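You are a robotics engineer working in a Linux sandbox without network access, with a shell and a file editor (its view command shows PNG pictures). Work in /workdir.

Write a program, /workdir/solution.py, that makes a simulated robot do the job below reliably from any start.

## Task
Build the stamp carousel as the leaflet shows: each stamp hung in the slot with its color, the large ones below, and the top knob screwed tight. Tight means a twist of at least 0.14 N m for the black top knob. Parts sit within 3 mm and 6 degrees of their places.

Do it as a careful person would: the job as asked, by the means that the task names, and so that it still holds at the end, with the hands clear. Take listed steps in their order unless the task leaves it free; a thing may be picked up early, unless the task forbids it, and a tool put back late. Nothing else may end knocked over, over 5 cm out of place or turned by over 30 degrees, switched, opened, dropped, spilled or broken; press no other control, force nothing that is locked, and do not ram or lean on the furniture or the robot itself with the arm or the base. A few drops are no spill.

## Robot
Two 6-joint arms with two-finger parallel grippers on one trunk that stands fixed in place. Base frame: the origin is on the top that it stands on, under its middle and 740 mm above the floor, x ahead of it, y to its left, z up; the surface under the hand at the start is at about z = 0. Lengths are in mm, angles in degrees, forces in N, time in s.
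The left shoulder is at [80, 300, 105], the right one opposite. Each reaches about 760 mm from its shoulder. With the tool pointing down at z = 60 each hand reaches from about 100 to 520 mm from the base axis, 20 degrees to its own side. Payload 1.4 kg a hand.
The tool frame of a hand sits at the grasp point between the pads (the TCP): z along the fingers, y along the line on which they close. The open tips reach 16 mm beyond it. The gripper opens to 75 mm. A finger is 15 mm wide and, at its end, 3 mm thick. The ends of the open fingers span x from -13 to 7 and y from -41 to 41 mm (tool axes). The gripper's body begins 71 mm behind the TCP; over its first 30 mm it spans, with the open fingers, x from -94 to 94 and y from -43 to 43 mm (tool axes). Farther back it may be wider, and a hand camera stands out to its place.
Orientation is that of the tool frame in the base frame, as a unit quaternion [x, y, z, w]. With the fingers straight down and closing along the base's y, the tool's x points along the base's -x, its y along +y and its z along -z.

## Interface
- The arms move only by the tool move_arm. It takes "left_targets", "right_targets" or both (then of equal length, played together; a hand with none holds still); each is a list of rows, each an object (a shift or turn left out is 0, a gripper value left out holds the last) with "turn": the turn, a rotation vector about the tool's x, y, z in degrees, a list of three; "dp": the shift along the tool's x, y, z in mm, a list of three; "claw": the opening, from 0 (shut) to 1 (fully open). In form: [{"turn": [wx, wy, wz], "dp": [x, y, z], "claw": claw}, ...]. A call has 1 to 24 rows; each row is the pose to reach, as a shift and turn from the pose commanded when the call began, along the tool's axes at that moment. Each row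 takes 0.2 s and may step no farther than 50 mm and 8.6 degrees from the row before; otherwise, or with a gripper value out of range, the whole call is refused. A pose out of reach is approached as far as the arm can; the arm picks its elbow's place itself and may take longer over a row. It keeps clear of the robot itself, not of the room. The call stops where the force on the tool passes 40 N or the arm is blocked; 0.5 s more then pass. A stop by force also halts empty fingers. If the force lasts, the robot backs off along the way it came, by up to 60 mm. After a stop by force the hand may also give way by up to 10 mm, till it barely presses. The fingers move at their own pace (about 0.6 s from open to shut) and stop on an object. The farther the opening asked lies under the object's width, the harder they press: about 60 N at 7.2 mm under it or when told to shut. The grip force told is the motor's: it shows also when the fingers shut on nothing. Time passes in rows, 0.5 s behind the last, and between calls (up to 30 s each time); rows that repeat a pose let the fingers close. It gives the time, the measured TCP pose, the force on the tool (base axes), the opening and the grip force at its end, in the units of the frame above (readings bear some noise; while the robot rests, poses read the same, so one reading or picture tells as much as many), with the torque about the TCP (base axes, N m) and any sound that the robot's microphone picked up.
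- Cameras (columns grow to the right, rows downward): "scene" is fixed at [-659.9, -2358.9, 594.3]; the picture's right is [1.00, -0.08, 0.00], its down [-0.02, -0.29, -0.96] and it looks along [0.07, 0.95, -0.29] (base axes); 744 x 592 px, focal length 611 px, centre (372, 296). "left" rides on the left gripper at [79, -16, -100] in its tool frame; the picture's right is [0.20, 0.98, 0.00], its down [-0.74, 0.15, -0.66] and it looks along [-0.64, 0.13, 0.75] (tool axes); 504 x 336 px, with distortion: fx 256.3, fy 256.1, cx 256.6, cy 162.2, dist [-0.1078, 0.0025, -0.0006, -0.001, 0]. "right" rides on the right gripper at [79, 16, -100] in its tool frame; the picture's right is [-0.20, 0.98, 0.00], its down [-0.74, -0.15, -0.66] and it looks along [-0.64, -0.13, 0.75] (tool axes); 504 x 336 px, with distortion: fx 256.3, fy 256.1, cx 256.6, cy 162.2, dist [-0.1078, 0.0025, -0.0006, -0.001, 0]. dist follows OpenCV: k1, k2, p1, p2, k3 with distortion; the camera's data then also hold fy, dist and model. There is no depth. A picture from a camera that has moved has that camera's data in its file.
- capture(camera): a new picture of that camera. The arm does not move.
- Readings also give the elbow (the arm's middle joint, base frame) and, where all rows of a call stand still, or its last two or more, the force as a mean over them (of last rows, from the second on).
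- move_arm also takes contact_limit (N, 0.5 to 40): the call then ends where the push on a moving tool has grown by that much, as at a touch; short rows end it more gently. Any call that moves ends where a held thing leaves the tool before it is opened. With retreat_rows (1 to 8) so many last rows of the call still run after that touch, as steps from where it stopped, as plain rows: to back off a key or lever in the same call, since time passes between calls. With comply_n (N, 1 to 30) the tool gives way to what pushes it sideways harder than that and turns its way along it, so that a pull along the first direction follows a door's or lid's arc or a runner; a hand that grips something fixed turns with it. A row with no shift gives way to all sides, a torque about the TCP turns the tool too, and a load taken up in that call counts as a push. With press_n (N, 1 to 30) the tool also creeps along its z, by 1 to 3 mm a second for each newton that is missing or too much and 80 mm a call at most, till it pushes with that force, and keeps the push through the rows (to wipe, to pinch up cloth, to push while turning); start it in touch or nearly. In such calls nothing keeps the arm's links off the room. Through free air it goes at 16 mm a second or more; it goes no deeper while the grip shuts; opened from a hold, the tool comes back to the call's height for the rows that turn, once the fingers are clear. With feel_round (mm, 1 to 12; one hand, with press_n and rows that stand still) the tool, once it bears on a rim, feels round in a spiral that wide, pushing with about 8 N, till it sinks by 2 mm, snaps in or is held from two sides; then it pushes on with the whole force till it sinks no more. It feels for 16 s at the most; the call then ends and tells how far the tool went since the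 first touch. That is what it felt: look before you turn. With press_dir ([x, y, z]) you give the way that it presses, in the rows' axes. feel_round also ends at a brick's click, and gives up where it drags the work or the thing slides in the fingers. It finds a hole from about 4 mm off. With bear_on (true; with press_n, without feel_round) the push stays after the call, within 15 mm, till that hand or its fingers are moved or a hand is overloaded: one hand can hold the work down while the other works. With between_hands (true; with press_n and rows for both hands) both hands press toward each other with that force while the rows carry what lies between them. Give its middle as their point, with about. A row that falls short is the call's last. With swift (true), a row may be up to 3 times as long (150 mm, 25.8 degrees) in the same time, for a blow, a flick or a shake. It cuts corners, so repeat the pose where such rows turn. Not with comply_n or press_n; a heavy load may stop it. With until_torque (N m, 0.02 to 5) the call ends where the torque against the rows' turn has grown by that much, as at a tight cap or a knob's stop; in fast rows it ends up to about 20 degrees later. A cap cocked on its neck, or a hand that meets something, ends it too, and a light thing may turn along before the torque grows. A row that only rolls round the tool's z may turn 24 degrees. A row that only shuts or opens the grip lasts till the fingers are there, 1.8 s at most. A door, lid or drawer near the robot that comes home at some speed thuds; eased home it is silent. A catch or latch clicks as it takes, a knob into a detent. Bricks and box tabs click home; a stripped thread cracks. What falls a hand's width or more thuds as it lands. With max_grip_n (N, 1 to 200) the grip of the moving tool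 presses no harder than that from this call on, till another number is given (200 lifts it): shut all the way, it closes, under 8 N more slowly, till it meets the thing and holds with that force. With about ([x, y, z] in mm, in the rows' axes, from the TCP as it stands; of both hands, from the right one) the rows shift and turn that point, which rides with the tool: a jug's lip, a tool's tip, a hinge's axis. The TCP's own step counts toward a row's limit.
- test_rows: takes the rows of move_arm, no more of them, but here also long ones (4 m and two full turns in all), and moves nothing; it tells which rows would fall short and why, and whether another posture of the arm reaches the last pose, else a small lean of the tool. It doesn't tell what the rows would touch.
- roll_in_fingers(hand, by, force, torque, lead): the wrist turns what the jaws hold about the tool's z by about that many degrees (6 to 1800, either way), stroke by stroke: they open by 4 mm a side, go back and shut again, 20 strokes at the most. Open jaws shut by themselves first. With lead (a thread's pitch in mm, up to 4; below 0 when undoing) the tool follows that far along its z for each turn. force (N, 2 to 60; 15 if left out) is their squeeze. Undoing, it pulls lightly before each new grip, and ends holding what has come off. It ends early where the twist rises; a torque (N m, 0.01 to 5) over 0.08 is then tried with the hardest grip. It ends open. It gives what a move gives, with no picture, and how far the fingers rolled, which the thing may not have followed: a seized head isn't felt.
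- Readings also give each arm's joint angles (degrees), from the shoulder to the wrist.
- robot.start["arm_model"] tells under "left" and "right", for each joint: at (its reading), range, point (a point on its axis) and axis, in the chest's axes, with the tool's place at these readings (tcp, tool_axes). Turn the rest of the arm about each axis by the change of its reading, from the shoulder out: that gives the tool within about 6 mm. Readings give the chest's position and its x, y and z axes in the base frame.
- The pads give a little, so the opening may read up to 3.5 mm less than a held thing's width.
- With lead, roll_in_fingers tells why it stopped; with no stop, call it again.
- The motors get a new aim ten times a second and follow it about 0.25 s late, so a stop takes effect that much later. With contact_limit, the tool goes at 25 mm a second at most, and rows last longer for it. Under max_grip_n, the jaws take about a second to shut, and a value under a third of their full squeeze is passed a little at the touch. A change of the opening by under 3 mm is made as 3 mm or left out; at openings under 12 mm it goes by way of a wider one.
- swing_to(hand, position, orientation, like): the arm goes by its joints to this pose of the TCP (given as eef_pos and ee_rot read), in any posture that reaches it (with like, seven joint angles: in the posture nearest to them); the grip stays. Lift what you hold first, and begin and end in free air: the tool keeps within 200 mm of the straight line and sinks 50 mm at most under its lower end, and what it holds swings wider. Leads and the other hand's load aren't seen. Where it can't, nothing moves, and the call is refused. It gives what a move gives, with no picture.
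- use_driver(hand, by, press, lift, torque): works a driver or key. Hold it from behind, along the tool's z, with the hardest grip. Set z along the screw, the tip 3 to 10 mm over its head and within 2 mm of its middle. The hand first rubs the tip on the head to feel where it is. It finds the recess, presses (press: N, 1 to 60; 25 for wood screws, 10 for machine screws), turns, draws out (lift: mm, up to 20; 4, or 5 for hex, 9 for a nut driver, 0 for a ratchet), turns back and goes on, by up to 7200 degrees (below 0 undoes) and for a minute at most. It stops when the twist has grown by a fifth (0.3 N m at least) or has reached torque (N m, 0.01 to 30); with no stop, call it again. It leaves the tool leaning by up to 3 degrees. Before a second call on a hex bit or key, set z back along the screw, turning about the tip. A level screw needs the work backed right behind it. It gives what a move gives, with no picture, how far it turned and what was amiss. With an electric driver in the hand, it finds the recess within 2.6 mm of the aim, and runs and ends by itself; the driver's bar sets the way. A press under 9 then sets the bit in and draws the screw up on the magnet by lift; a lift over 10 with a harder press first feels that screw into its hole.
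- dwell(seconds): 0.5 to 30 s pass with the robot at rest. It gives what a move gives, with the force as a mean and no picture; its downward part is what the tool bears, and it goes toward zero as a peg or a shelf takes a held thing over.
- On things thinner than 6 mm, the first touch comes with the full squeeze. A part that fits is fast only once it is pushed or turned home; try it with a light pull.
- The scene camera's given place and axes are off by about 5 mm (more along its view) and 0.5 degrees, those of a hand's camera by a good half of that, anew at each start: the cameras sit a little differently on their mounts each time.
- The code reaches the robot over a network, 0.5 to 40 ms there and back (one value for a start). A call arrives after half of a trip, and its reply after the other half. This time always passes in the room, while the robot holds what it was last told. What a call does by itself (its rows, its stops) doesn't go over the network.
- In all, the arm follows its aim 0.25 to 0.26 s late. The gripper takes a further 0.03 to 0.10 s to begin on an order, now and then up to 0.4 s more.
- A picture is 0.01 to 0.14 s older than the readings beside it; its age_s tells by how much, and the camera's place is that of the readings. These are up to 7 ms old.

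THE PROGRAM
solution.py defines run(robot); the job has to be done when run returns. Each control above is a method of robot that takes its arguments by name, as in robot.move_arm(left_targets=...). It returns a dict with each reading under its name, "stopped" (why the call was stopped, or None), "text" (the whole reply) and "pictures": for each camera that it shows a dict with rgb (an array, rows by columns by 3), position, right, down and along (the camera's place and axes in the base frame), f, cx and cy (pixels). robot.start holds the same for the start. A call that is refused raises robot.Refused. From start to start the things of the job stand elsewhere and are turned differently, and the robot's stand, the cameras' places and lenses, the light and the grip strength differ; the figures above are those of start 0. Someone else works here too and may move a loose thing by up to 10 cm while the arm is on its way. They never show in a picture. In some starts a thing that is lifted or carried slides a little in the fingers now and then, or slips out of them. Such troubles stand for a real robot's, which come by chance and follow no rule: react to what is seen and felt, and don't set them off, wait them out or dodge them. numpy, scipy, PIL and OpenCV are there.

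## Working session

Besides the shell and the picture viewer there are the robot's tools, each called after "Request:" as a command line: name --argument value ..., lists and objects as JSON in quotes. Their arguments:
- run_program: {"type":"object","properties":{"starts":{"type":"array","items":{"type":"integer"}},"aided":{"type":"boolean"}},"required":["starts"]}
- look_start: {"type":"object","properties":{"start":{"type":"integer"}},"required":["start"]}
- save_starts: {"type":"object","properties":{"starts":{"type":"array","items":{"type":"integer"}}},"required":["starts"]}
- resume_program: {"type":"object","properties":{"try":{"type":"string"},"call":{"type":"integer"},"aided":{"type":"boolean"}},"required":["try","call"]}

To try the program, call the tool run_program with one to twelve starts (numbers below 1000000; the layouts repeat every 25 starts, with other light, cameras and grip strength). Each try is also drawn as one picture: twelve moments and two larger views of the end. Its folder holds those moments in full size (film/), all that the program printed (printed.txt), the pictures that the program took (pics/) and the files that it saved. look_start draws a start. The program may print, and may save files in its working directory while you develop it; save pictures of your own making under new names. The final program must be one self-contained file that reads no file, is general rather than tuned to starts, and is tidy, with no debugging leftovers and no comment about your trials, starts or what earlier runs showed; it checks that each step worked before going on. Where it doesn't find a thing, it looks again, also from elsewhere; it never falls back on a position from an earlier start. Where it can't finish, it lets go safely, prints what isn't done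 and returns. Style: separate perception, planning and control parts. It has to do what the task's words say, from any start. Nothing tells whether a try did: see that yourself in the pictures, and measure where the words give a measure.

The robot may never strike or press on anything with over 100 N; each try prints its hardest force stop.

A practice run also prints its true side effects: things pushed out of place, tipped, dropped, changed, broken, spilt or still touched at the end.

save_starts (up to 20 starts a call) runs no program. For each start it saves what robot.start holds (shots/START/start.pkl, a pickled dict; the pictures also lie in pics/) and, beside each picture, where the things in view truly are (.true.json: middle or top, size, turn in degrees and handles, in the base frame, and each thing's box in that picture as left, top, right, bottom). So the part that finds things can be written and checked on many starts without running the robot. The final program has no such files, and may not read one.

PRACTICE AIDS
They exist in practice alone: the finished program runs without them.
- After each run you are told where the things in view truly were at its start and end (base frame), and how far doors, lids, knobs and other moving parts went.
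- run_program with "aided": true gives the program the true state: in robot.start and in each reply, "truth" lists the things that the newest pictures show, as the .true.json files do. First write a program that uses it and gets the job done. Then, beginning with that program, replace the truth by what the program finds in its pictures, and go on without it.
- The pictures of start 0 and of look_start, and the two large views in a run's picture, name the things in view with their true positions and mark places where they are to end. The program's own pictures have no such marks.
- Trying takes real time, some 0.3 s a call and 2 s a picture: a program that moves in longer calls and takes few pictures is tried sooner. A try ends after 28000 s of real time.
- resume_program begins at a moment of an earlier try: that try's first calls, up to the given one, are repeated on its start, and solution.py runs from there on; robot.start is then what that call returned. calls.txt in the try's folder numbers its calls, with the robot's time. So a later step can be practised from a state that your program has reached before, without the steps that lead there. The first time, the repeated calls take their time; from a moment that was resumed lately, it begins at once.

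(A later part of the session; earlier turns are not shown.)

View /workdir/runs/015_start6/film.png

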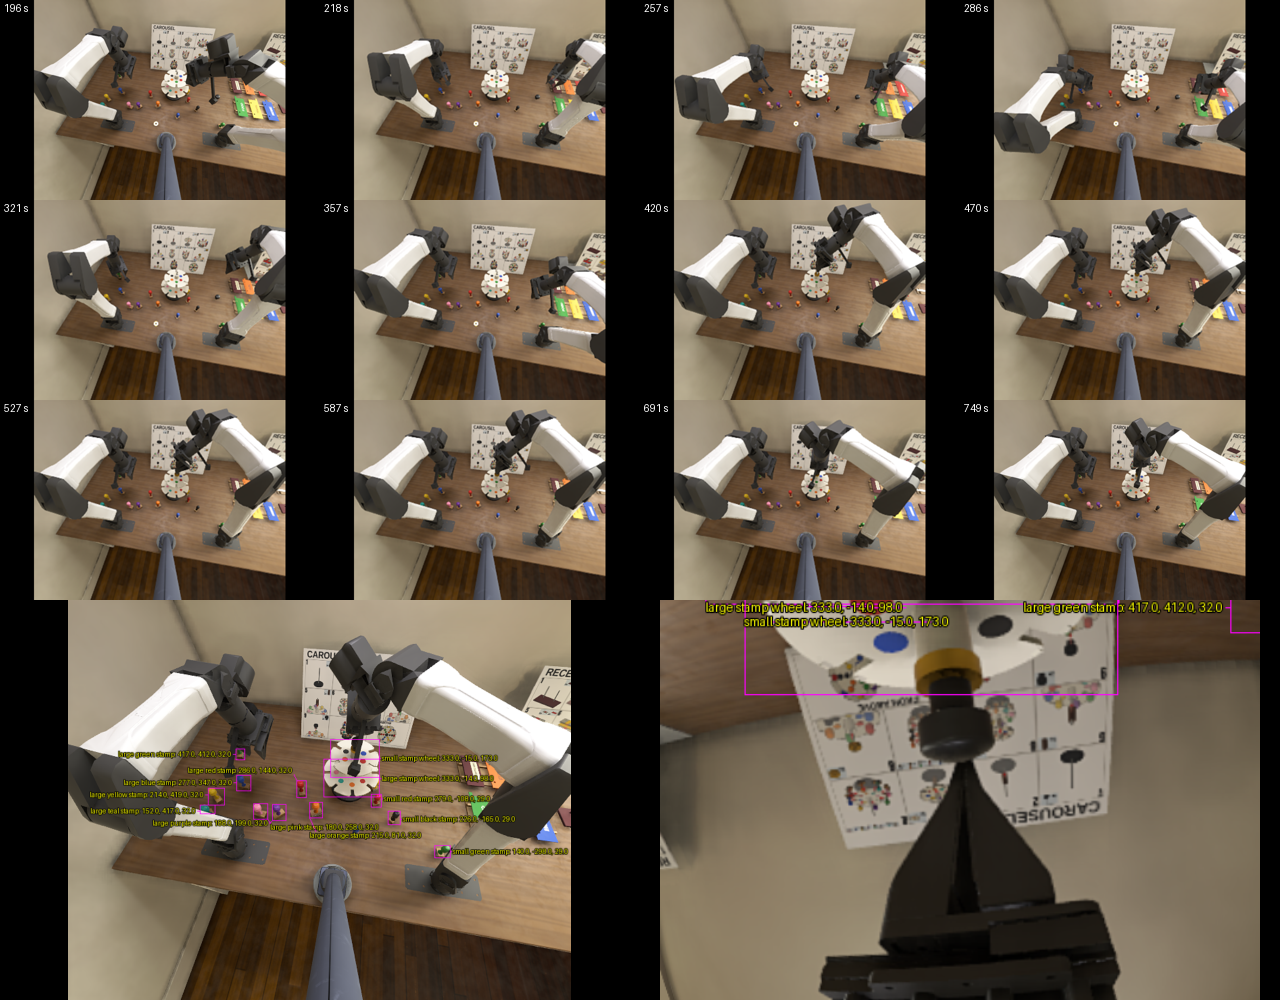

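```bash
cd /workdir; ls -la . src dev runs; wc -l src/*.py dev/*.py; cat src/a_geometry.py src/b_arm.py
```

```text
.:
total 36
drwxr-xr-x  8 agent agent 4096 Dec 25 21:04 .
drwxr-xr-x 22 root  root  4096 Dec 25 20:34 ..
drwxr-xr-x  3 agent agent 4096 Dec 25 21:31 dev
drwxr-xr-x  2 agent agent 4096 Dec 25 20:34 pics
drwxr-xr-x 18 agent agent 4096 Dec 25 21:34 runs
drwxr-xr-x 31 agent agent 4096 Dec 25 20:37 shots
-rw-r--r--  1 agent agent 1577 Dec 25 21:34 solution.py
drwxr-xr-x  2 agent agent 4096 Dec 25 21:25 src
drwxr-xr-x  3 agent agent 4096 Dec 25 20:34 start0

dev:
total 13428
drwxr-xr-x 3 agent agent     4096 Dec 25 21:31 .
drwxr-xr-x 8 agent agent     4096 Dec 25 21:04 ..
-rw-r--r-- 1 agent agent 13592642 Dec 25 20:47 V5.pkl
drwxr-xr-x 2 agent agent     4096 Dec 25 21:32 __pycache__
-rw-r--r-- 1 agent agent     1440 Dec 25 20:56 an7.py
-rw-r--r-- 1 agent agent     2132 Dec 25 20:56 an7b.py
-rw-r--r-- 1 agent agent      470 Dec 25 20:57 an7c.py
-rw-r--r-- 1 agent agent     2200 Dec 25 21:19 cal6.pkl
-rw-r--r-- 1 agent agent     2394 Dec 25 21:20 cal6b.pkl
-rw-r--r-- 1 agent agent      832 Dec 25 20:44 cam.py
-rw-r--r-- 1 agent agent     3587 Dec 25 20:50 drv.py
-rw-r--r-- 1 agent agent     1448 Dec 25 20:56 errfit.py
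-rw-r--r-- 1 agent agent     2123 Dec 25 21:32 ex.py
-rw-r--r-- 1 agent agent     6448 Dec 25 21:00 fing.pkl
-rw-r--r-- 1 agent agent     1109 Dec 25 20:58 fing.py
-rw-r--r-- 1 agent agent     3438 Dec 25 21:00 fing2.py
-rw-r--r-- 1 agent agent      447 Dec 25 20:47 gn.py
-rw-r--r-- 1 agent agent     1953 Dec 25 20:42 kin.py
-rw-r--r-- 1 agent agent     1093 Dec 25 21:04 lib.py
-rw-r--r-- 1 agent agent     4624 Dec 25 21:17 meas.py
-rw-r--r-- 1 agent agent      318 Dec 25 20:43 mont.py
-rw-r--r-- 1 agent agent     2749 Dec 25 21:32 rec.py
-rw-r--r-- 1 agent agent      278 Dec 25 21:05 t1.py
-rw-r--r-- 1 agent agent     2145 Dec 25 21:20 t10.py
-rw-r--r-- 1 agent agent      528 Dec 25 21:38 t11.py
-rw-r--r-- 1 agent agent      518 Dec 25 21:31 t12.py
-rw-r--r-- 1 agent agent     1247 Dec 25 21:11 t2.py
-rw-r--r-- 1 agent agent      511 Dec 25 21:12 t3.py
-rw-r--r-- 1 agent agent      313 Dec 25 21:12 t4.py
-rw-r--r-- 1 agent agent      732 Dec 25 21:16 t5.py
-rw-r--r-- 1 agent agent      775 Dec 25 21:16 t6.py
-rw-r--r-- 1 agent agent     2746 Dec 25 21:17 t7.py
-rw-r--r-- 1 agent agent     4166 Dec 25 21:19 t8.py
-rw-r--r-- 1 agent agent     1068 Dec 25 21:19 t9.py
-rw-r--r-- 1 agent agent     5106 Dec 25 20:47 wheelfit.py

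runs:
total 72
drwxr-xr-x 18 agent agent 4096 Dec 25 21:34 .
drwxr-xr-x  8 agent agent 4096 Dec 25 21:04 ..
drwxr-xr-x  3 agent agent 4096 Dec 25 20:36 002_start1
drwxr-xr-x  4 agent agent 4096 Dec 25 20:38 004_start0
drwxr-xr-x  4 agent agent 4096 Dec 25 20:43 005_start6
drwxr-xr-x  4 agent agent 4096 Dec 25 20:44 006_start6
drwxr-xr-x  4 agent agent 4096 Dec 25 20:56 007_start31
drwxr-xr-x  4 agent agent 4096 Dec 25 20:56 007_start56
drwxr-xr-x  4 agent agent 4096 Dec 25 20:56 007_start6
drwxr-xr-x  4 agent agent 4096 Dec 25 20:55 007_start81
drwxr-xr-x  4 agent agent 4096 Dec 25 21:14 008_start6
drwxr-xr-x  4 agent agent 4096 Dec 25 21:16 009_start6
drwxr-xr-x  4 agent agent 4096 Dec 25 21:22 010_start6
drwxr-xr-x  4 agent agent 4096 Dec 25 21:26 011_start6
drwxr-xr-x  4 agent agent 4096 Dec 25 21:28 012_start6
drwxr-xr-x  4 agent agent 4096 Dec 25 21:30 013_start6
drwxr-xr-x  4 agent agent 4096 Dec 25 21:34 014_start6
drwxr-xr-x  4 agent agent 4096 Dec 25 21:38 015_start6

src:
total 48
drwxr-xr-x 2 agent agent 4096 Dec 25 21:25 .
drwxr-xr-x 8 agent agent 4096 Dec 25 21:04 ..
-rw-r--r-- 1 agent agent 3179 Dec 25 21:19 a_geometry.py
-rw-r--r-- 1 agent agent 5516 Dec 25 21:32 b_arm.py
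-rw-r--r-- 1 agent agent 3759 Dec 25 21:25 c_parts.py
-rw-r--r-- 1 agent agent 8541 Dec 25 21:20 d_view.py
-rw-r--r-- 1 agent agent 4078 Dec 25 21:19 e_map.py
-rw-r--r-- 1 agent agent 7652 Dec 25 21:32 k_control.py
  106 src/a_geometry.py
  114 src/b_arm.py
   81 src/c_parts.py
  173 src/d_view.py
   76 src/e_map.py
  156 src/k_control.py
   24 dev/an7.py
   34 dev/an7b.py
    7 dev/an7c.py
   14 dev/cam.py
   64 dev/drv.py
   29 dev/errfit.py
   28 dev/ex.py
   17 dev/fing.py
   57 dev/fing2.py
   11 dev/gn.py
   44 dev/kin.py
   17 dev/lib.py
   64 dev/meas.py
    7 dev/mont.py
   47 dev/rec.py
    8 dev/t1.py
   28 dev/t10.py
    7 dev/t11.py
    7 dev/t12.py
   20 dev/t2.py
    8 dev/t3.py
    7 dev/t4.py
   12 dev/t5.py
   12 dev/t6.py
   32 dev/t7.py
   54 dev/t8.py
   15 dev/t9.py
   90 dev/wheelfit.py
 1470 total
import copy
import itertools
from dataclasses import dataclass, field

import cv2
import numpy as np
from scipy.optimize import linear_sum_assignment
from scipy.spatial.transform import Rotation

# ======================================================================================
# Geometry. Lengths are in mm, angles in degrees; poses are 4 x 4 matrices (or stacks).
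# ======================================================================================

RAD = np.pi / 180
UP = np.array([0.0, 0.0, 1.0])


def rot(axis, angle):
    """Rotation matrices about the axis 0, 1 or 2, for one angle or an array of them."""
    angle = np.asarray(angle, float) * RAD
    i, j = (axis + 1) % 3, (axis + 2) % 3
    matrix = np.zeros(angle.shape + (3, 3))
    matrix[..., axis, axis] = 1
    matrix[..., i, i] = matrix[..., j, j] = np.cos(angle)
    matrix[..., j, i] = np.sin(angle)
    matrix[..., i, j] = -np.sin(angle)
    return matrix


def frame(rotation=np.eye(3), position=(0.0, 0.0, 0.0)):
    rotation, position = np.asarray(rotation, float), np.asarray(position, float)
    pose = np.zeros(np.broadcast_shapes(rotation.shape[:-2], position.shape[:-1]) + (4, 4))
    pose[..., :3, :3] = rotation
    pose[..., :3, 3] = position
    pose[..., 3, 3] = 1
    return pose


def standing(x, y, z=0.0, yaw=0.0):
    return frame(rot(2, yaw), np.stack(np.broadcast_arrays(x, y, z), -1))


def inverse(pose):
    back = np.swapaxes(pose[..., :3, :3], -1, -2)
    return frame(back, -(back @ pose[..., :3, 3:])[..., 0])


def apply(pose, points):
    """Points (n x 3) of a pose's frame in the parent frame, for each pose of a stack."""
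    return np.asarray(points, float) @ np.swapaxes(pose[..., :3, :3], -1, -2) + pose[..., None, :3, 3]


def shifted(pose, shift):
    return frame(pose[..., :3, :3], pose[..., :3, 3] + shift)


def from_twist(twist):
    """The pose for a shift and a rotation vector, given as six numbers."""
    return frame(Rotation.from_rotvec(twist[..., 3:], degrees=True).as_matrix(), twist[..., :3])


def to_twist(pose):
    return np.concatenate([pose[..., :3, 3], Rotation.from_matrix(pose[..., :3, :3]).as_rotvec(degrees=True)], -1)


def gap(a, b):
    """Distance and angle between two poses."""
    twist = to_twist(inverse(a) @ b)
    return np.linalg.norm(twist[:3]), np.linalg.norm(twist[3:])


def between(a, b, shares):
    """Poses on the straight way from a to b."""
    return a @ from_twist(np.outer(shares, to_twist(inverse(a) @ b)))


def heading(vector):
    return np.arctan2(vector[..., 1], vector[..., 0]) / RAD


def direction(angle):
    return rot(2, angle)[..., 0]


def yaw_of(pose):
    return heading(pose[..., :3, 0])


def lean_of(pose):
    return np.arccos(np.clip(pose[..., 2, 2], -1, 1)) / RAD


def wrap(angle, period=360):
    return (angle + period / 2) % period - period / 2


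def unit(vectors):
    return vectors / np.maximum(np.linalg.norm(vectors, axis=-1, keepdims=True), 1e-9)


def circle(radius, z=0.0, count=32, centre=(0.0, 0.0)):
    return direction(np.arange(count) * 360 / count) * radius + [centre[0], centre[1], z]


def box(x, y, z):
    return np.array(list(itertools.product(x, y, z)), float)


# ======================================================================================
# The arms. Joints are counted so that both arms are alike, each in the frame of its base.
# ======================================================================================

SIDES = {"left": 1, "right": -1}
JOINT_LOW = np.array([-148.0, -88.0, 2.0, -88.0, -88.0, -118.0])
JOINT_HIGH = np.array([148.0, 118.0, 175.0, 88.0, 88.0, 118.0])
SHOULDER = np.array([20.0, 0.0, 105.0])
UPPER_ARM, FOREARM, FOREARM_BEND, WRIST = 264.0, 252.24, 13.76, 74.0
TOOL_OFFSET = np.array([44.0, 0.0, 166.3])
FULL_OPENING = 75.0


def arm_base(hand):
    return standing(60.0, 300.0 * SIDES[hand])


def links(joints):
    """The shoulder, elbow, forearm's end and wrist, and the pose of the tool."""
    q = np.moveaxis(np.asarray(joints, float), -1, 0)
    swivel = rot(2, q[0])
    palm = swivel @ rot(1, q[1] + q[2] + q[3])
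    shoulder = swivel @ SHOULDER
    elbow = shoulder + (swivel @ rot(1, q[1]))[..., 2] * UPPER_ARM
    knuckle = elbow + (swivel @ rot(1, q[1] + q[2] - FOREARM_BEND))[..., 2] * FOREARM
    wrist = knuckle + palm[..., 2] * WRIST
    rotation = palm @ rot(0, q[4]) @ rot(2, q[5])
    return np.stack([shoulder, elbow, knuckle, wrist], -2), frame(rotation, wrist + rotation @ TOOL_OFFSET)


def solve_joints(pose):
    """The joints for a pose of the tool, elbow up; NaN where the arm is too short."""
    wrist = pose[..., :3, 3] - pose[..., :3, :3] @ TOOL_OFFSET
    swivel = heading(wrist)
    turn = rot(2, -swivel) @ pose[..., :3, :3]
    pitch = np.arctan2(turn[..., 0, 2], turn[..., 2, 2]) / RAD % 360
    out = np.hypot(wrist[..., 0], wrist[..., 1]) - SHOULDER[0] - WRIST * np.sin(pitch * RAD)
    up = wrist[..., 2] - SHOULDER[2] - WRIST * np.cos(pitch * RAD)
    cosine = (out ** 2 + up ** 2 - UPPER_ARM ** 2 - FOREARM ** 2) / (2 * UPPER_ARM * FOREARM)
    bend = np.arccos(np.where(abs(cosine) < 1, cosine, np.nan))
    lift = (np.arctan2(out, up) - np.arctan2(FOREARM * np.sin(bend), UPPER_ARM + FOREARM * cosine)) / RAD
    elbow = bend / RAD + FOREARM_BEND
    sway = np.arcsin(np.clip(-turn[..., 1, 2], -1, 1)) / RAD
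    roll = np.arctan2(turn[..., 1, 0], turn[..., 1, 1]) / RAD
    return np.stack([swivel, lift, elbow, pitch - lift - elbow, sway, roll], -1)


def joint_room(joints):
    """How far the joints are from their nearest limit; negative where there is no solution."""
    return np.nan_to_num(np.minimum(joints - JOINT_LOW, JOINT_HIGH - joints).min(-1), nan=-90)


def gravity_load(joints, own=1.0, payload=0.0):
    """The torque in N m on each joint from the arm's own weight and from a payload in kg."""
    points, tool = links(joints)
    shoulder, elbow, knuckle, wrist = np.moveaxis(points, -2, 0)
    weights = [((shoulder + elbow) / 2, 1.2), ((elbow + knuckle) / 2, 1.0), (knuckle, 0.4), (wrist, 0.4),
               (wrist + 60 * tool[..., :3, 2], 0.6)]
    weights = [(centre, own * mass) for centre, mass in weights] + [(tool[..., :3, 3], payload)]
    pitch_axis = rot(2, joints[..., 0])[..., 1]
    sway_axis = np.cross(pitch_axis, wrist - knuckle) / WRIST
    load = np.zeros(joints.shape)
    for joint, pivot, axis, first in ((1, shoulder, pitch_axis, 0), (2, elbow, pitch_axis, 1),
                                      (3, knuckle, pitch_axis, 3), (4, wrist, sway_axis, 4)):
        moment = sum((centre - pivot) * mass for centre, mass in weights[first:]) * 9.81e-3
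        load[..., joint] = moment[..., 0] * axis[..., 1] - moment[..., 1] * axis[..., 0]
    return load


def tool_pose(position, yaw, tilt):
    """The tool pointing down, then tilted toward the heading yaw; the jaws close level."""
    return frame(rot(2, yaw) @ rot(1, 180 - np.asarray(tilt, float)), position)


class ArmModel:
    """Where the tool and its camera truly are for given readings of the joints."""

    BASE, OFFSET, FLEX, PLAY, MOUNT = (slice(start, start + 6) for start in range(0, 30, 6))
    USUAL = np.r_[np.zeros(12), 0, 0.04, 0.04, 0.3, 0.75, 0, -0.18, -0.05, -0.05, -0.05, -0.14, -0.1, np.zeros(6)]
    SPREAD = np.r_[15, 10, 5, 1.5, 1.5, 0.01, 2, 2, 2, 4, 3, 3, 0.001, 0.03, 0.03, 0.3, 0.4, 0.001,
                   0.08, 0.06, 0.06, 0.08, 0.08, 0.08, 2.5, 2.5, 2.5, 0.4, 0.4, 0.4]

    def __init__(self, hand, errors=USUAL):
        self.hand = hand
        self.revise(errors)

    def revise(self, errors):
        side = SIDES[self.hand]
        axes = np.c_[[0.203 * side, 0.979, 0], [-0.739, 0.152 * side, -0.656], [-0.642, 0.134 * side, 0.755]]
        mount = frame(Rotation.from_matrix(axes).as_matrix(), [79, -16 * side, -100])
        self.errors = errors
        self.base = arm_base(self.hand) @ from_twist(errors[self.BASE])
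        self.mount = mount @ from_twist(errors[self.MOUNT])

    def _slip(self, joints, sense):
        errors = self.errors
        return errors[self.OFFSET] + errors[self.FLEX] * gravity_load(joints) + errors[self.PLAY] * sense

    def links(self, joints, sense=0.0):
        """sense is, for each joint, the way that its motor last pushed (-1 to 1)."""
        points, tool = links(joints + self._slip(joints, sense))
        return apply(self.base, points), self.base @ tool

    def tool(self, joints, sense=0.0):
        return self.links(joints, sense)[1]

    def camera(self, joints, sense=0.0):
        return self.tool(joints, sense) @ self.mount

    def joints(self, pose, sense=0.0):
        true = solve_joints(inverse(self.base) @ pose)
        return true - self._slip(true - self.errors[self.OFFSET], sense)
```

```bash
cd /workdir; cat src/c_parts.py src/d_view.py src/e_map.py
```

```text
# ======================================================================================
# The kit. A part's frame is on its axis, in its underside, with z up.
# ======================================================================================

@dataclass
class Solid:
    """A convex piece of a part. One without paint only hides what is behind it."""
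    points: np.ndarray
    paint: str

    def may_hide(self, other, eye):
        """Pieces are stacked along z, so the one on the eye's side of their border is in front."""
        low, high = self.points[:, 2].min(), self.points[:, 2].max()
        if low >= other.points[:, 2].max() - 0.01:
            return eye[2] > low
        return high <= other.points[:, 2].min() + 0.01 and eye[2] < high


@dataclass
class Mark:
    """An edge on a face: its points, the way out of its paint and the way the face looks."""
    points: np.ndarray
    outward: np.ndarray
    facing: np.ndarray
    paint: str


@dataclass
class Shape:
    solids: list
    marks: list = field(default_factory=list)


def turned(paint, *rings, count=32):
    """A convex solid of revolution through the (radius, z) rings."""
    return Solid(np.concatenate([circle(radius, z, count) for radius, z in rings]), paint)


def ring(paint, radius, z, count=16, centre=(0.0, 0.0)):
    return Mark(circle(radius, z, count, centre), circle(1, 0, count), np.tile(UP, (count, 1)), paint)


BORE, NECK, BLOCK_TOP, PLATE_TOP, HUB_RADIUS, HUB_TOP = 4.5, 4.2, 15.3, 4.0, 12.0, 30.0
SLOT_HALF_WIDTH, SLOT_DEPTH, DOT_RADIUS, DOT_INSET = 5.25, 23.25, 8.5, 40.5
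FOOT_RADIUS, FOOT_TOP, POST_RADIUS, POST_TOP = 60.0, 18.0, 4.0, 208.0


def stamp_shape(half_length, half_width, head_radius, head_bottom):
    top = head_bottom + 18.5
    return Shape([Solid(box((-half_length, half_length), (-half_width, half_width), (0, BLOCK_TOP)), "wood"),
                  turned("handle", (7.5, BLOCK_TOP), (NECK, 21)),
                  turned("handle", (NECK, 21), (NECK, head_bottom)),
                  turned("handle", (head_radius, head_bottom), (head_radius, top - 5.6),
                         (0.78 * head_radius, top - 1.7), (0.65 * head_radius, top))])


def wheel_shape(radius, slots):
    marks = [ring("bore", BORE, HUB_TOP), ring("plate", HUB_RADIUS, HUB_TOP, 24)]
    rim = direction(np.linspace(9, 360 / slots - 9, 12))
    flank = np.linspace(radius - SLOT_DEPTH + 5, radius - 7, 5)
    edges = np.concatenate([rim * radius, box(flank, [-SLOT_HALF_WIDTH], [0]), box(flank, [SLOT_HALF_WIDTH], [0]),
                            box([radius - SLOT_DEPTH], (-1.5, 0, 1.5), [0])]) + PLATE_TOP * UP
    outward = np.concatenate([rim, [[0, 1, 0]] * 5, [[0, -1, 0]] * 5, [[1, 0, 0]] * 3])
    for turn in rot(2, np.arange(slots) * 360 / slots):
        marks.append(ring("dot", DOT_RADIUS, PLATE_TOP, 16, turn[:2, 0] * (radius - DOT_INSET)))
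        marks.append(Mark(edges @ turn.T, outward @ turn.T, np.tile(UP, (len(edges), 1)), "plate"))
    return Shape([turned("", (HUB_RADIUS, PLATE_TOP), (HUB_RADIUS, HUB_TOP - 0.1))], marks)


def tube_shape(paint, radius, height):
    return Shape([turned(paint, (radius, 0), (radius, height))], [ring("bore", BORE, height)])


SHAPES = {"large stamp": stamp_shape(18.5, 10, 11.5, 44.6), "small stamp": stamp_shape(12, 7.9, 9.5, 38.6),
          "large wheel": wheel_shape(87.5, 8), "small wheel": wheel_shape(70, 6),
          "long sleeve": tube_shape("walnut", 11, 65), "short sleeve": tube_shape("walnut", 11, 45),
          "collar": tube_shape("brass", 14, 8),
          "knob": Shape([turned("black", (9, 0), (9, 15)), turned("black", (15, 15), (15, 26.3), (11.4, 29.3))]),
          "foot": Shape([turned("iron", (FOOT_RADIUS, 0), (FOOT_RADIUS, 8.4), (54, 10), (12, FOOT_TOP), count=64)])}


# ======================================================================================
# Perception: pictures, outlines and fitting a shape to a picture
# ======================================================================================

class View:
    """A picture of a hand camera. Points are given in the camera's frame."""

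    def __init__(self, picture):
        self.rgb = picture["rgb"].astype(np.float32)
        self.light = (self.rgb / 255) ** 2.2
        self.size = np.array(self.rgb.shape[1::-1])
        self.focal = np.array([picture["f"], picture.get("fy", picture["f"])], float)
        self.centre = np.array([picture["cx"], picture["cy"]], float)
        self.lens = np.array(picture.get("dist", np.zeros(5)), float)
        self.hidden = np.zeros(self.rgb.shape[:2], np.uint8)

    def project(self, points):
        """Pixels of the points; what is far outside the picture stays outside."""
        flat = points[..., :2] / np.maximum(points[..., 2:], 1.0)
        x, y = flat[..., 0], flat[..., 1]
        k1, k2, p1, p2, k3 = self.lens
        r2 = np.minimum(x * x + y * y, 2.6)
        scale = 1 + r2 * (k1 + r2 * (k2 + r2 * k3))
        near = r2 < 2.6
        bent = np.stack([x * scale + near * (2 * p1 * x * y + p2 * (r2 + 2 * x * x)),
                         y * scale + near * (2 * p2 * x * y + p1 * (r2 + 2 * y * y))], -1)
        return np.clip(bent * self.focal + self.centre, -5000, 5000)

    def rays(self, pixels):
        rays = np.concatenate([(pixels - self.centre) / self.focal, np.ones_like(pixels[..., :1])], -1)
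        for _ in range(12):
            rays[..., :2] += (pixels - self.project(rays)) / self.focal
        return rays

    def sample(self, pixels, image=None):
        """Colors (or the values of another image of this size) at the pixels."""
        image = self.rgb if image is None else image
        shape = pixels.shape[:-1] + image.shape[2:]
        count = pixels.size // 2
        grid = np.zeros((count // 256 + 1, 256, 2), np.float32)
        grid.reshape(-1, 2)[:count] = pixels.reshape(-1, 2)
        values = cv2.remap(image, grid, None, cv2.INTER_LINEAR, borderMode=cv2.BORDER_REPLICATE)
        return values.reshape((-1,) + image.shape[2:])[:count].reshape(shape)

    def shows(self, pixels, border=3):
        inside = np.all((pixels >= border) & (pixels < self.size - 1 - border), -1)
        at = np.clip(np.rint(pixels), 0, self.size - 1).astype(int)
        return inside & (self.hidden[at[..., 1], at[..., 0]] == 0)

    def cover(self, mask, points, margin=2):
        """Paints the convex hull of the points into the mask."""
        if points[:, 2].min() > 5:
            hull = cv2.convexHull(np.rint(self.project(points)).astype(np.int32))
            cv2.fillConvexPoly(mask, hull, 1)
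            if margin:
                cv2.polylines(mask, [hull], True, 1, 2 * margin)

    def without(self, hulls, margin=2):
        """The same view with these convex things hidden as well."""
        other = copy.copy(self)
        other.hidden = self.hidden.copy()
        for points in hulls:
            self.cover(other.hidden, points, margin)
        return other


@dataclass
class Outline:
    """Samples of a shape's visible edges: where they are on the shape and in the picture."""
    points: np.ndarray
    pixels: np.ndarray
    normals: np.ndarray
    paints: np.ndarray

    def only(self, keep):
        return Outline(self.points[keep], self.pixels[keep], self.normals[keep], self.paints[keep])


def outline(view, shape, pose, spacing=2.0):
    """The edges of a shape at this pose in the camera's frame; normals point out of the paint."""
    eye = inverse(pose)[:3, 3]
    hulls, parts = [], []
    for solid in shape.solids:
        pixels = view.project(apply(pose, solid.points))
        order = cv2.convexHull(pixels.astype(np.float32), returnPoints=False)[:, 0]
        corners = pixels[order]
        sides = np.roll(corners, -1, 0) - corners
        normals = unit(sides[:, ::-1] * [1, -1])
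        hulls.append((corners, normals))
        if solid.paint:
            ends = np.r_[0, np.cumsum(np.linalg.norm(sides, axis=1))]
            count = int(np.clip(ends[-1] / spacing, 12, 160))
            along = np.interp((np.arange(count) + 0.5) / count * ends[-1], ends, np.arange(len(ends)))
            side = np.minimum(along.astype(int), len(order) - 1)
            first, second = solid.points[order[side]], solid.points[np.roll(order, -1)[side]]
            parts.append((solid, first + (second - first) * (along - side)[:, None], normals[side]))
    for mark in shape.marks:
        seen = np.sum(unit(eye - mark.points) * mark.facing, 1) > 0.12
        points = mark.points[seen]
        step = view.project(apply(pose, points + 0.1 * np.cross(mark.facing, mark.outward)[seen]))
        pixels = view.project(apply(pose, points))
        normals = unit((step - pixels)[:, ::-1] * [1, -1])
        outward = view.project(apply(pose, points + 0.1 * mark.outward[seen])) - pixels
        parts.append((mark, points, normals * np.sign(np.sum(normals * outward, 1))[:, None]))
    kept = []
    for owner, points, normals in parts:
        pixels = view.project(apply(pose, points))
        keep = view.shows(pixels) & (apply(pose, points)[:, 2] > 20)
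        for solid, (corners, sides) in zip(shape.solids, hulls):
            if solid is not owner and (solid.paint == owner.paint or solid.may_hide(owner, eye)):
                keep &= (pixels @ sides.T - np.sum(corners * sides, 1)).max(1, initial=-1) > 1.0
        kept.append((points[keep], pixels[keep], normals[keep], np.full(keep.sum(), owner.paint, object)))
    return Outline(*(np.concatenate(column) for column in zip(*kept)))


def find_edges(view, line, reach):
    """For each sample, the offset along its normal to the nearest clear edge, and its contrast."""
    steps = np.arange(-reach - 2, reach + 2.01, 0.5)
    light = view.sample(line.pixels[:, None] + line.normals[:, None] * steps[:, None], view.light)
    shade = 255 * light ** (1 / 2.2)
    slope = np.linalg.norm(shade[:, 2:] - shade[:, :-2], axis=2)
    steps = steps[1:-1]
    peak = np.zeros(slope.shape, bool)
    peak[:, 3:-3] = (slope[:, 3:-3] >= slope[:, 2:-4]) & (slope[:, 3:-3] >= slope[:, 4:-2])
    merit = peak * slope / (slope + 15) * np.exp(-0.5 * (steps / reach) ** 2)
    best, each = merit.argmax(1), np.arange(len(merit))
    contrast = np.where(merit.max(1) > 0, slope[each, best], 0)
    rise = light[:, 2:] - light[:, :-2]
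    rise = np.sum(rise * unit(rise[each, best])[:, None], 2) * (abs(steps - steps[best, None]) <= 1.5)
    weight = np.maximum(rise - 0.55 * rise.max(1, keepdims=True), 0)
    return (weight * steps).sum(1) / np.maximum(weight.sum(1), 1e-9), contrast


@dataclass
class Fit:
    """A shape's pose in the camera's frame and how well the picture supports it.

    pull is the twist by which the picture alone would move the pose on.
    """
    pose: np.ndarray
    information: np.ndarray
    pull: np.ndarray
    support: float
    samples: int


def fit_shape(view, shape, pose, slack, reaches=(5, 3, 2, 1.5), prior=None):
    """Moves the pose onto the picture's edges.

    slack gives, along and about the shape's axes, how far the prior pose may be off.
    """
    prior = pose if prior is None else prior
    stiffness = np.diag(1 / np.square(slack, dtype=float))
    nudges = from_twist(0.01 * np.eye(6))
    for reach in reaches:
        line = outline(view, shape, pose)
        if len(line.points) < 10:
            return Fit(pose, np.zeros((6, 6)), np.zeros(6), 0.0, 0)
        offsets, contrast = find_edges(view, line, reach)
        moved = view.project(apply(pose @ nudges, line.points))
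        jacobian = np.sum((moved - line.pixels) * line.normals, 2).T / 0.01
        trust = contrast ** 2 / (contrast ** 2 + 8.0 ** 2) / 0.5 ** 2
        away, step = to_twist(inverse(prior) @ pose), np.zeros(6)
        for scale in np.geomspace(reach * 0.6, max(0.35, reach * 0.15), 5):
            weight = trust / (1 + ((offsets - jacobian @ step) / scale) ** 2) ** 2
            information = jacobian.T @ (jacobian * weight[:, None])
            step = np.linalg.solve(information + stiffness, jacobian.T @ (weight * offsets) - stiffness @ away)
        pose = pose @ from_twist(step)
    support = np.mean((abs(offsets - jacobian @ step) < 0.8) & (contrast > 5))
    pull = np.linalg.solve(information + 0.01 * np.eye(6), jacobian.T @ (weight * (offsets - jacobian @ step)))
    return Fit(pose, information, pull, support, len(offsets))


# ======================================================================================
# Perception: one map of the table and the errors of both arms, from all that was seen
# ======================================================================================

class Place:
    """Where a part stood upright for a while: its x, y and yaw are refined as it is seen."""

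    def __init__(self, pose, height=0.0):
        self.values = np.r_[pose[:2, 3], yaw_of(pose)]
        self.height = height

    @property
    def pose(self):
        return standing(*self.values[:2], self.height, self.values[2])


class Sighting:
    """A fit in one picture: of a part at a place or, with no place, of the hand's own fingers."""

    FLOOR = np.diag(np.square([0.3, 0.3, 0.3, 0.12, 0.12, 0.12]))

    def __init__(self, view, fit, place):
        self.hand, self.joints, self.sense = view.hand, view.joints, view.sense
        self.back, self.pull, self.place = inverse(fit.pose), fit.pull, place
        spread = np.linalg.inv(0.25 * fit.information + 1e-4 * np.eye(6)) + self.FLOOR
        self.scale = np.linalg.inv(np.linalg.cholesky(spread))


class Map:
    def __init__(self):
        self.models = {hand: ArmModel(hand) for hand in SIDES}
        self.sightings = []
        self.spread = np.diag(np.tile(ArmModel.SPREAD, 2) ** 2)

    @staticmethod
    def _misses(model, sightings, nudge=np.zeros(3)):
        """How far each sighting lies from the map, in units of its own uncertainty."""
        cameras = model.camera(np.array([s.joints for s in sightings]), np.array([s.sense for s in sightings]))
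        places = np.array([np.r_[s.place.values + nudge, s.place.height] if s.place else np.zeros(4)
                           for s in sightings])
        seen = inverse(cameras) @ standing(*places[:, [0, 1, 3, 2]].T)
        seen[[s.place is None for s in sightings]] = inverse(model.mount)
        twists = to_twist(np.array([s.back for s in sightings]) @ seen) - [s.pull for s in sightings]
        return np.einsum("nij,nj->ni", [s.scale for s in sightings], twists)

    def adjust(self, tolerances=(3,)):
        """Refines places and arm models; sightings far beyond the tolerance count for little."""
        places = list(dict.fromkeys(s.place for s in self.sightings if s.place))
        count = len(ArmModel.USUAL)
        column = {place: 2 * count + 3 * index for index, place in enumerate(places)}
        firmness = np.r_[np.tile(ArmModel.SPREAD, 2) ** -2.0, np.full(3 * len(places), 1e-4)]
        for tolerance in tolerances:
            normal, moment = np.diag(firmness), np.zeros(len(firmness))
            for first, (hand, model) in zip((0, count), self.models.items()):
                moment[first:first + count] = (ArmModel.USUAL - model.errors) / ArmModel.SPREAD ** 2
                sightings = [s for s in self.sightings if s.hand == hand]
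                if not sightings:
                    continue
                misses = self._misses(model, sightings)
                nudged = [self._misses(ArmModel(hand, model.errors + row), sightings) for row in 0.001 * np.eye(count)]
                nudged += [self._misses(model, sightings, row) for row in 0.001 * np.eye(3)]
                slopes = np.moveaxis(nudged - misses, 0, -1) / 0.001
                for sighting, miss, slope in zip(sightings, misses, slopes):
                    used = np.r_[first:first + count, column.get(sighting.place, 0) + np.arange(3 * bool(sighting.place))]
                    slope = slope[:, :len(used)]
                    weight = 1 / (1 + miss @ miss / tolerance ** 2)
                    normal[np.ix_(used, used)] += weight * slope.T @ slope
                    moment[used] -= weight * slope.T @ miss
            self.spread = np.linalg.inv(normal)
            step = self.spread @ moment
            for first, model in zip((0, count), self.models.values()):
                model.revise(model.errors + step[first:first + count])
            for place in places:
                place.values = place.values + step[column[place]:column[place] + 3]
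```

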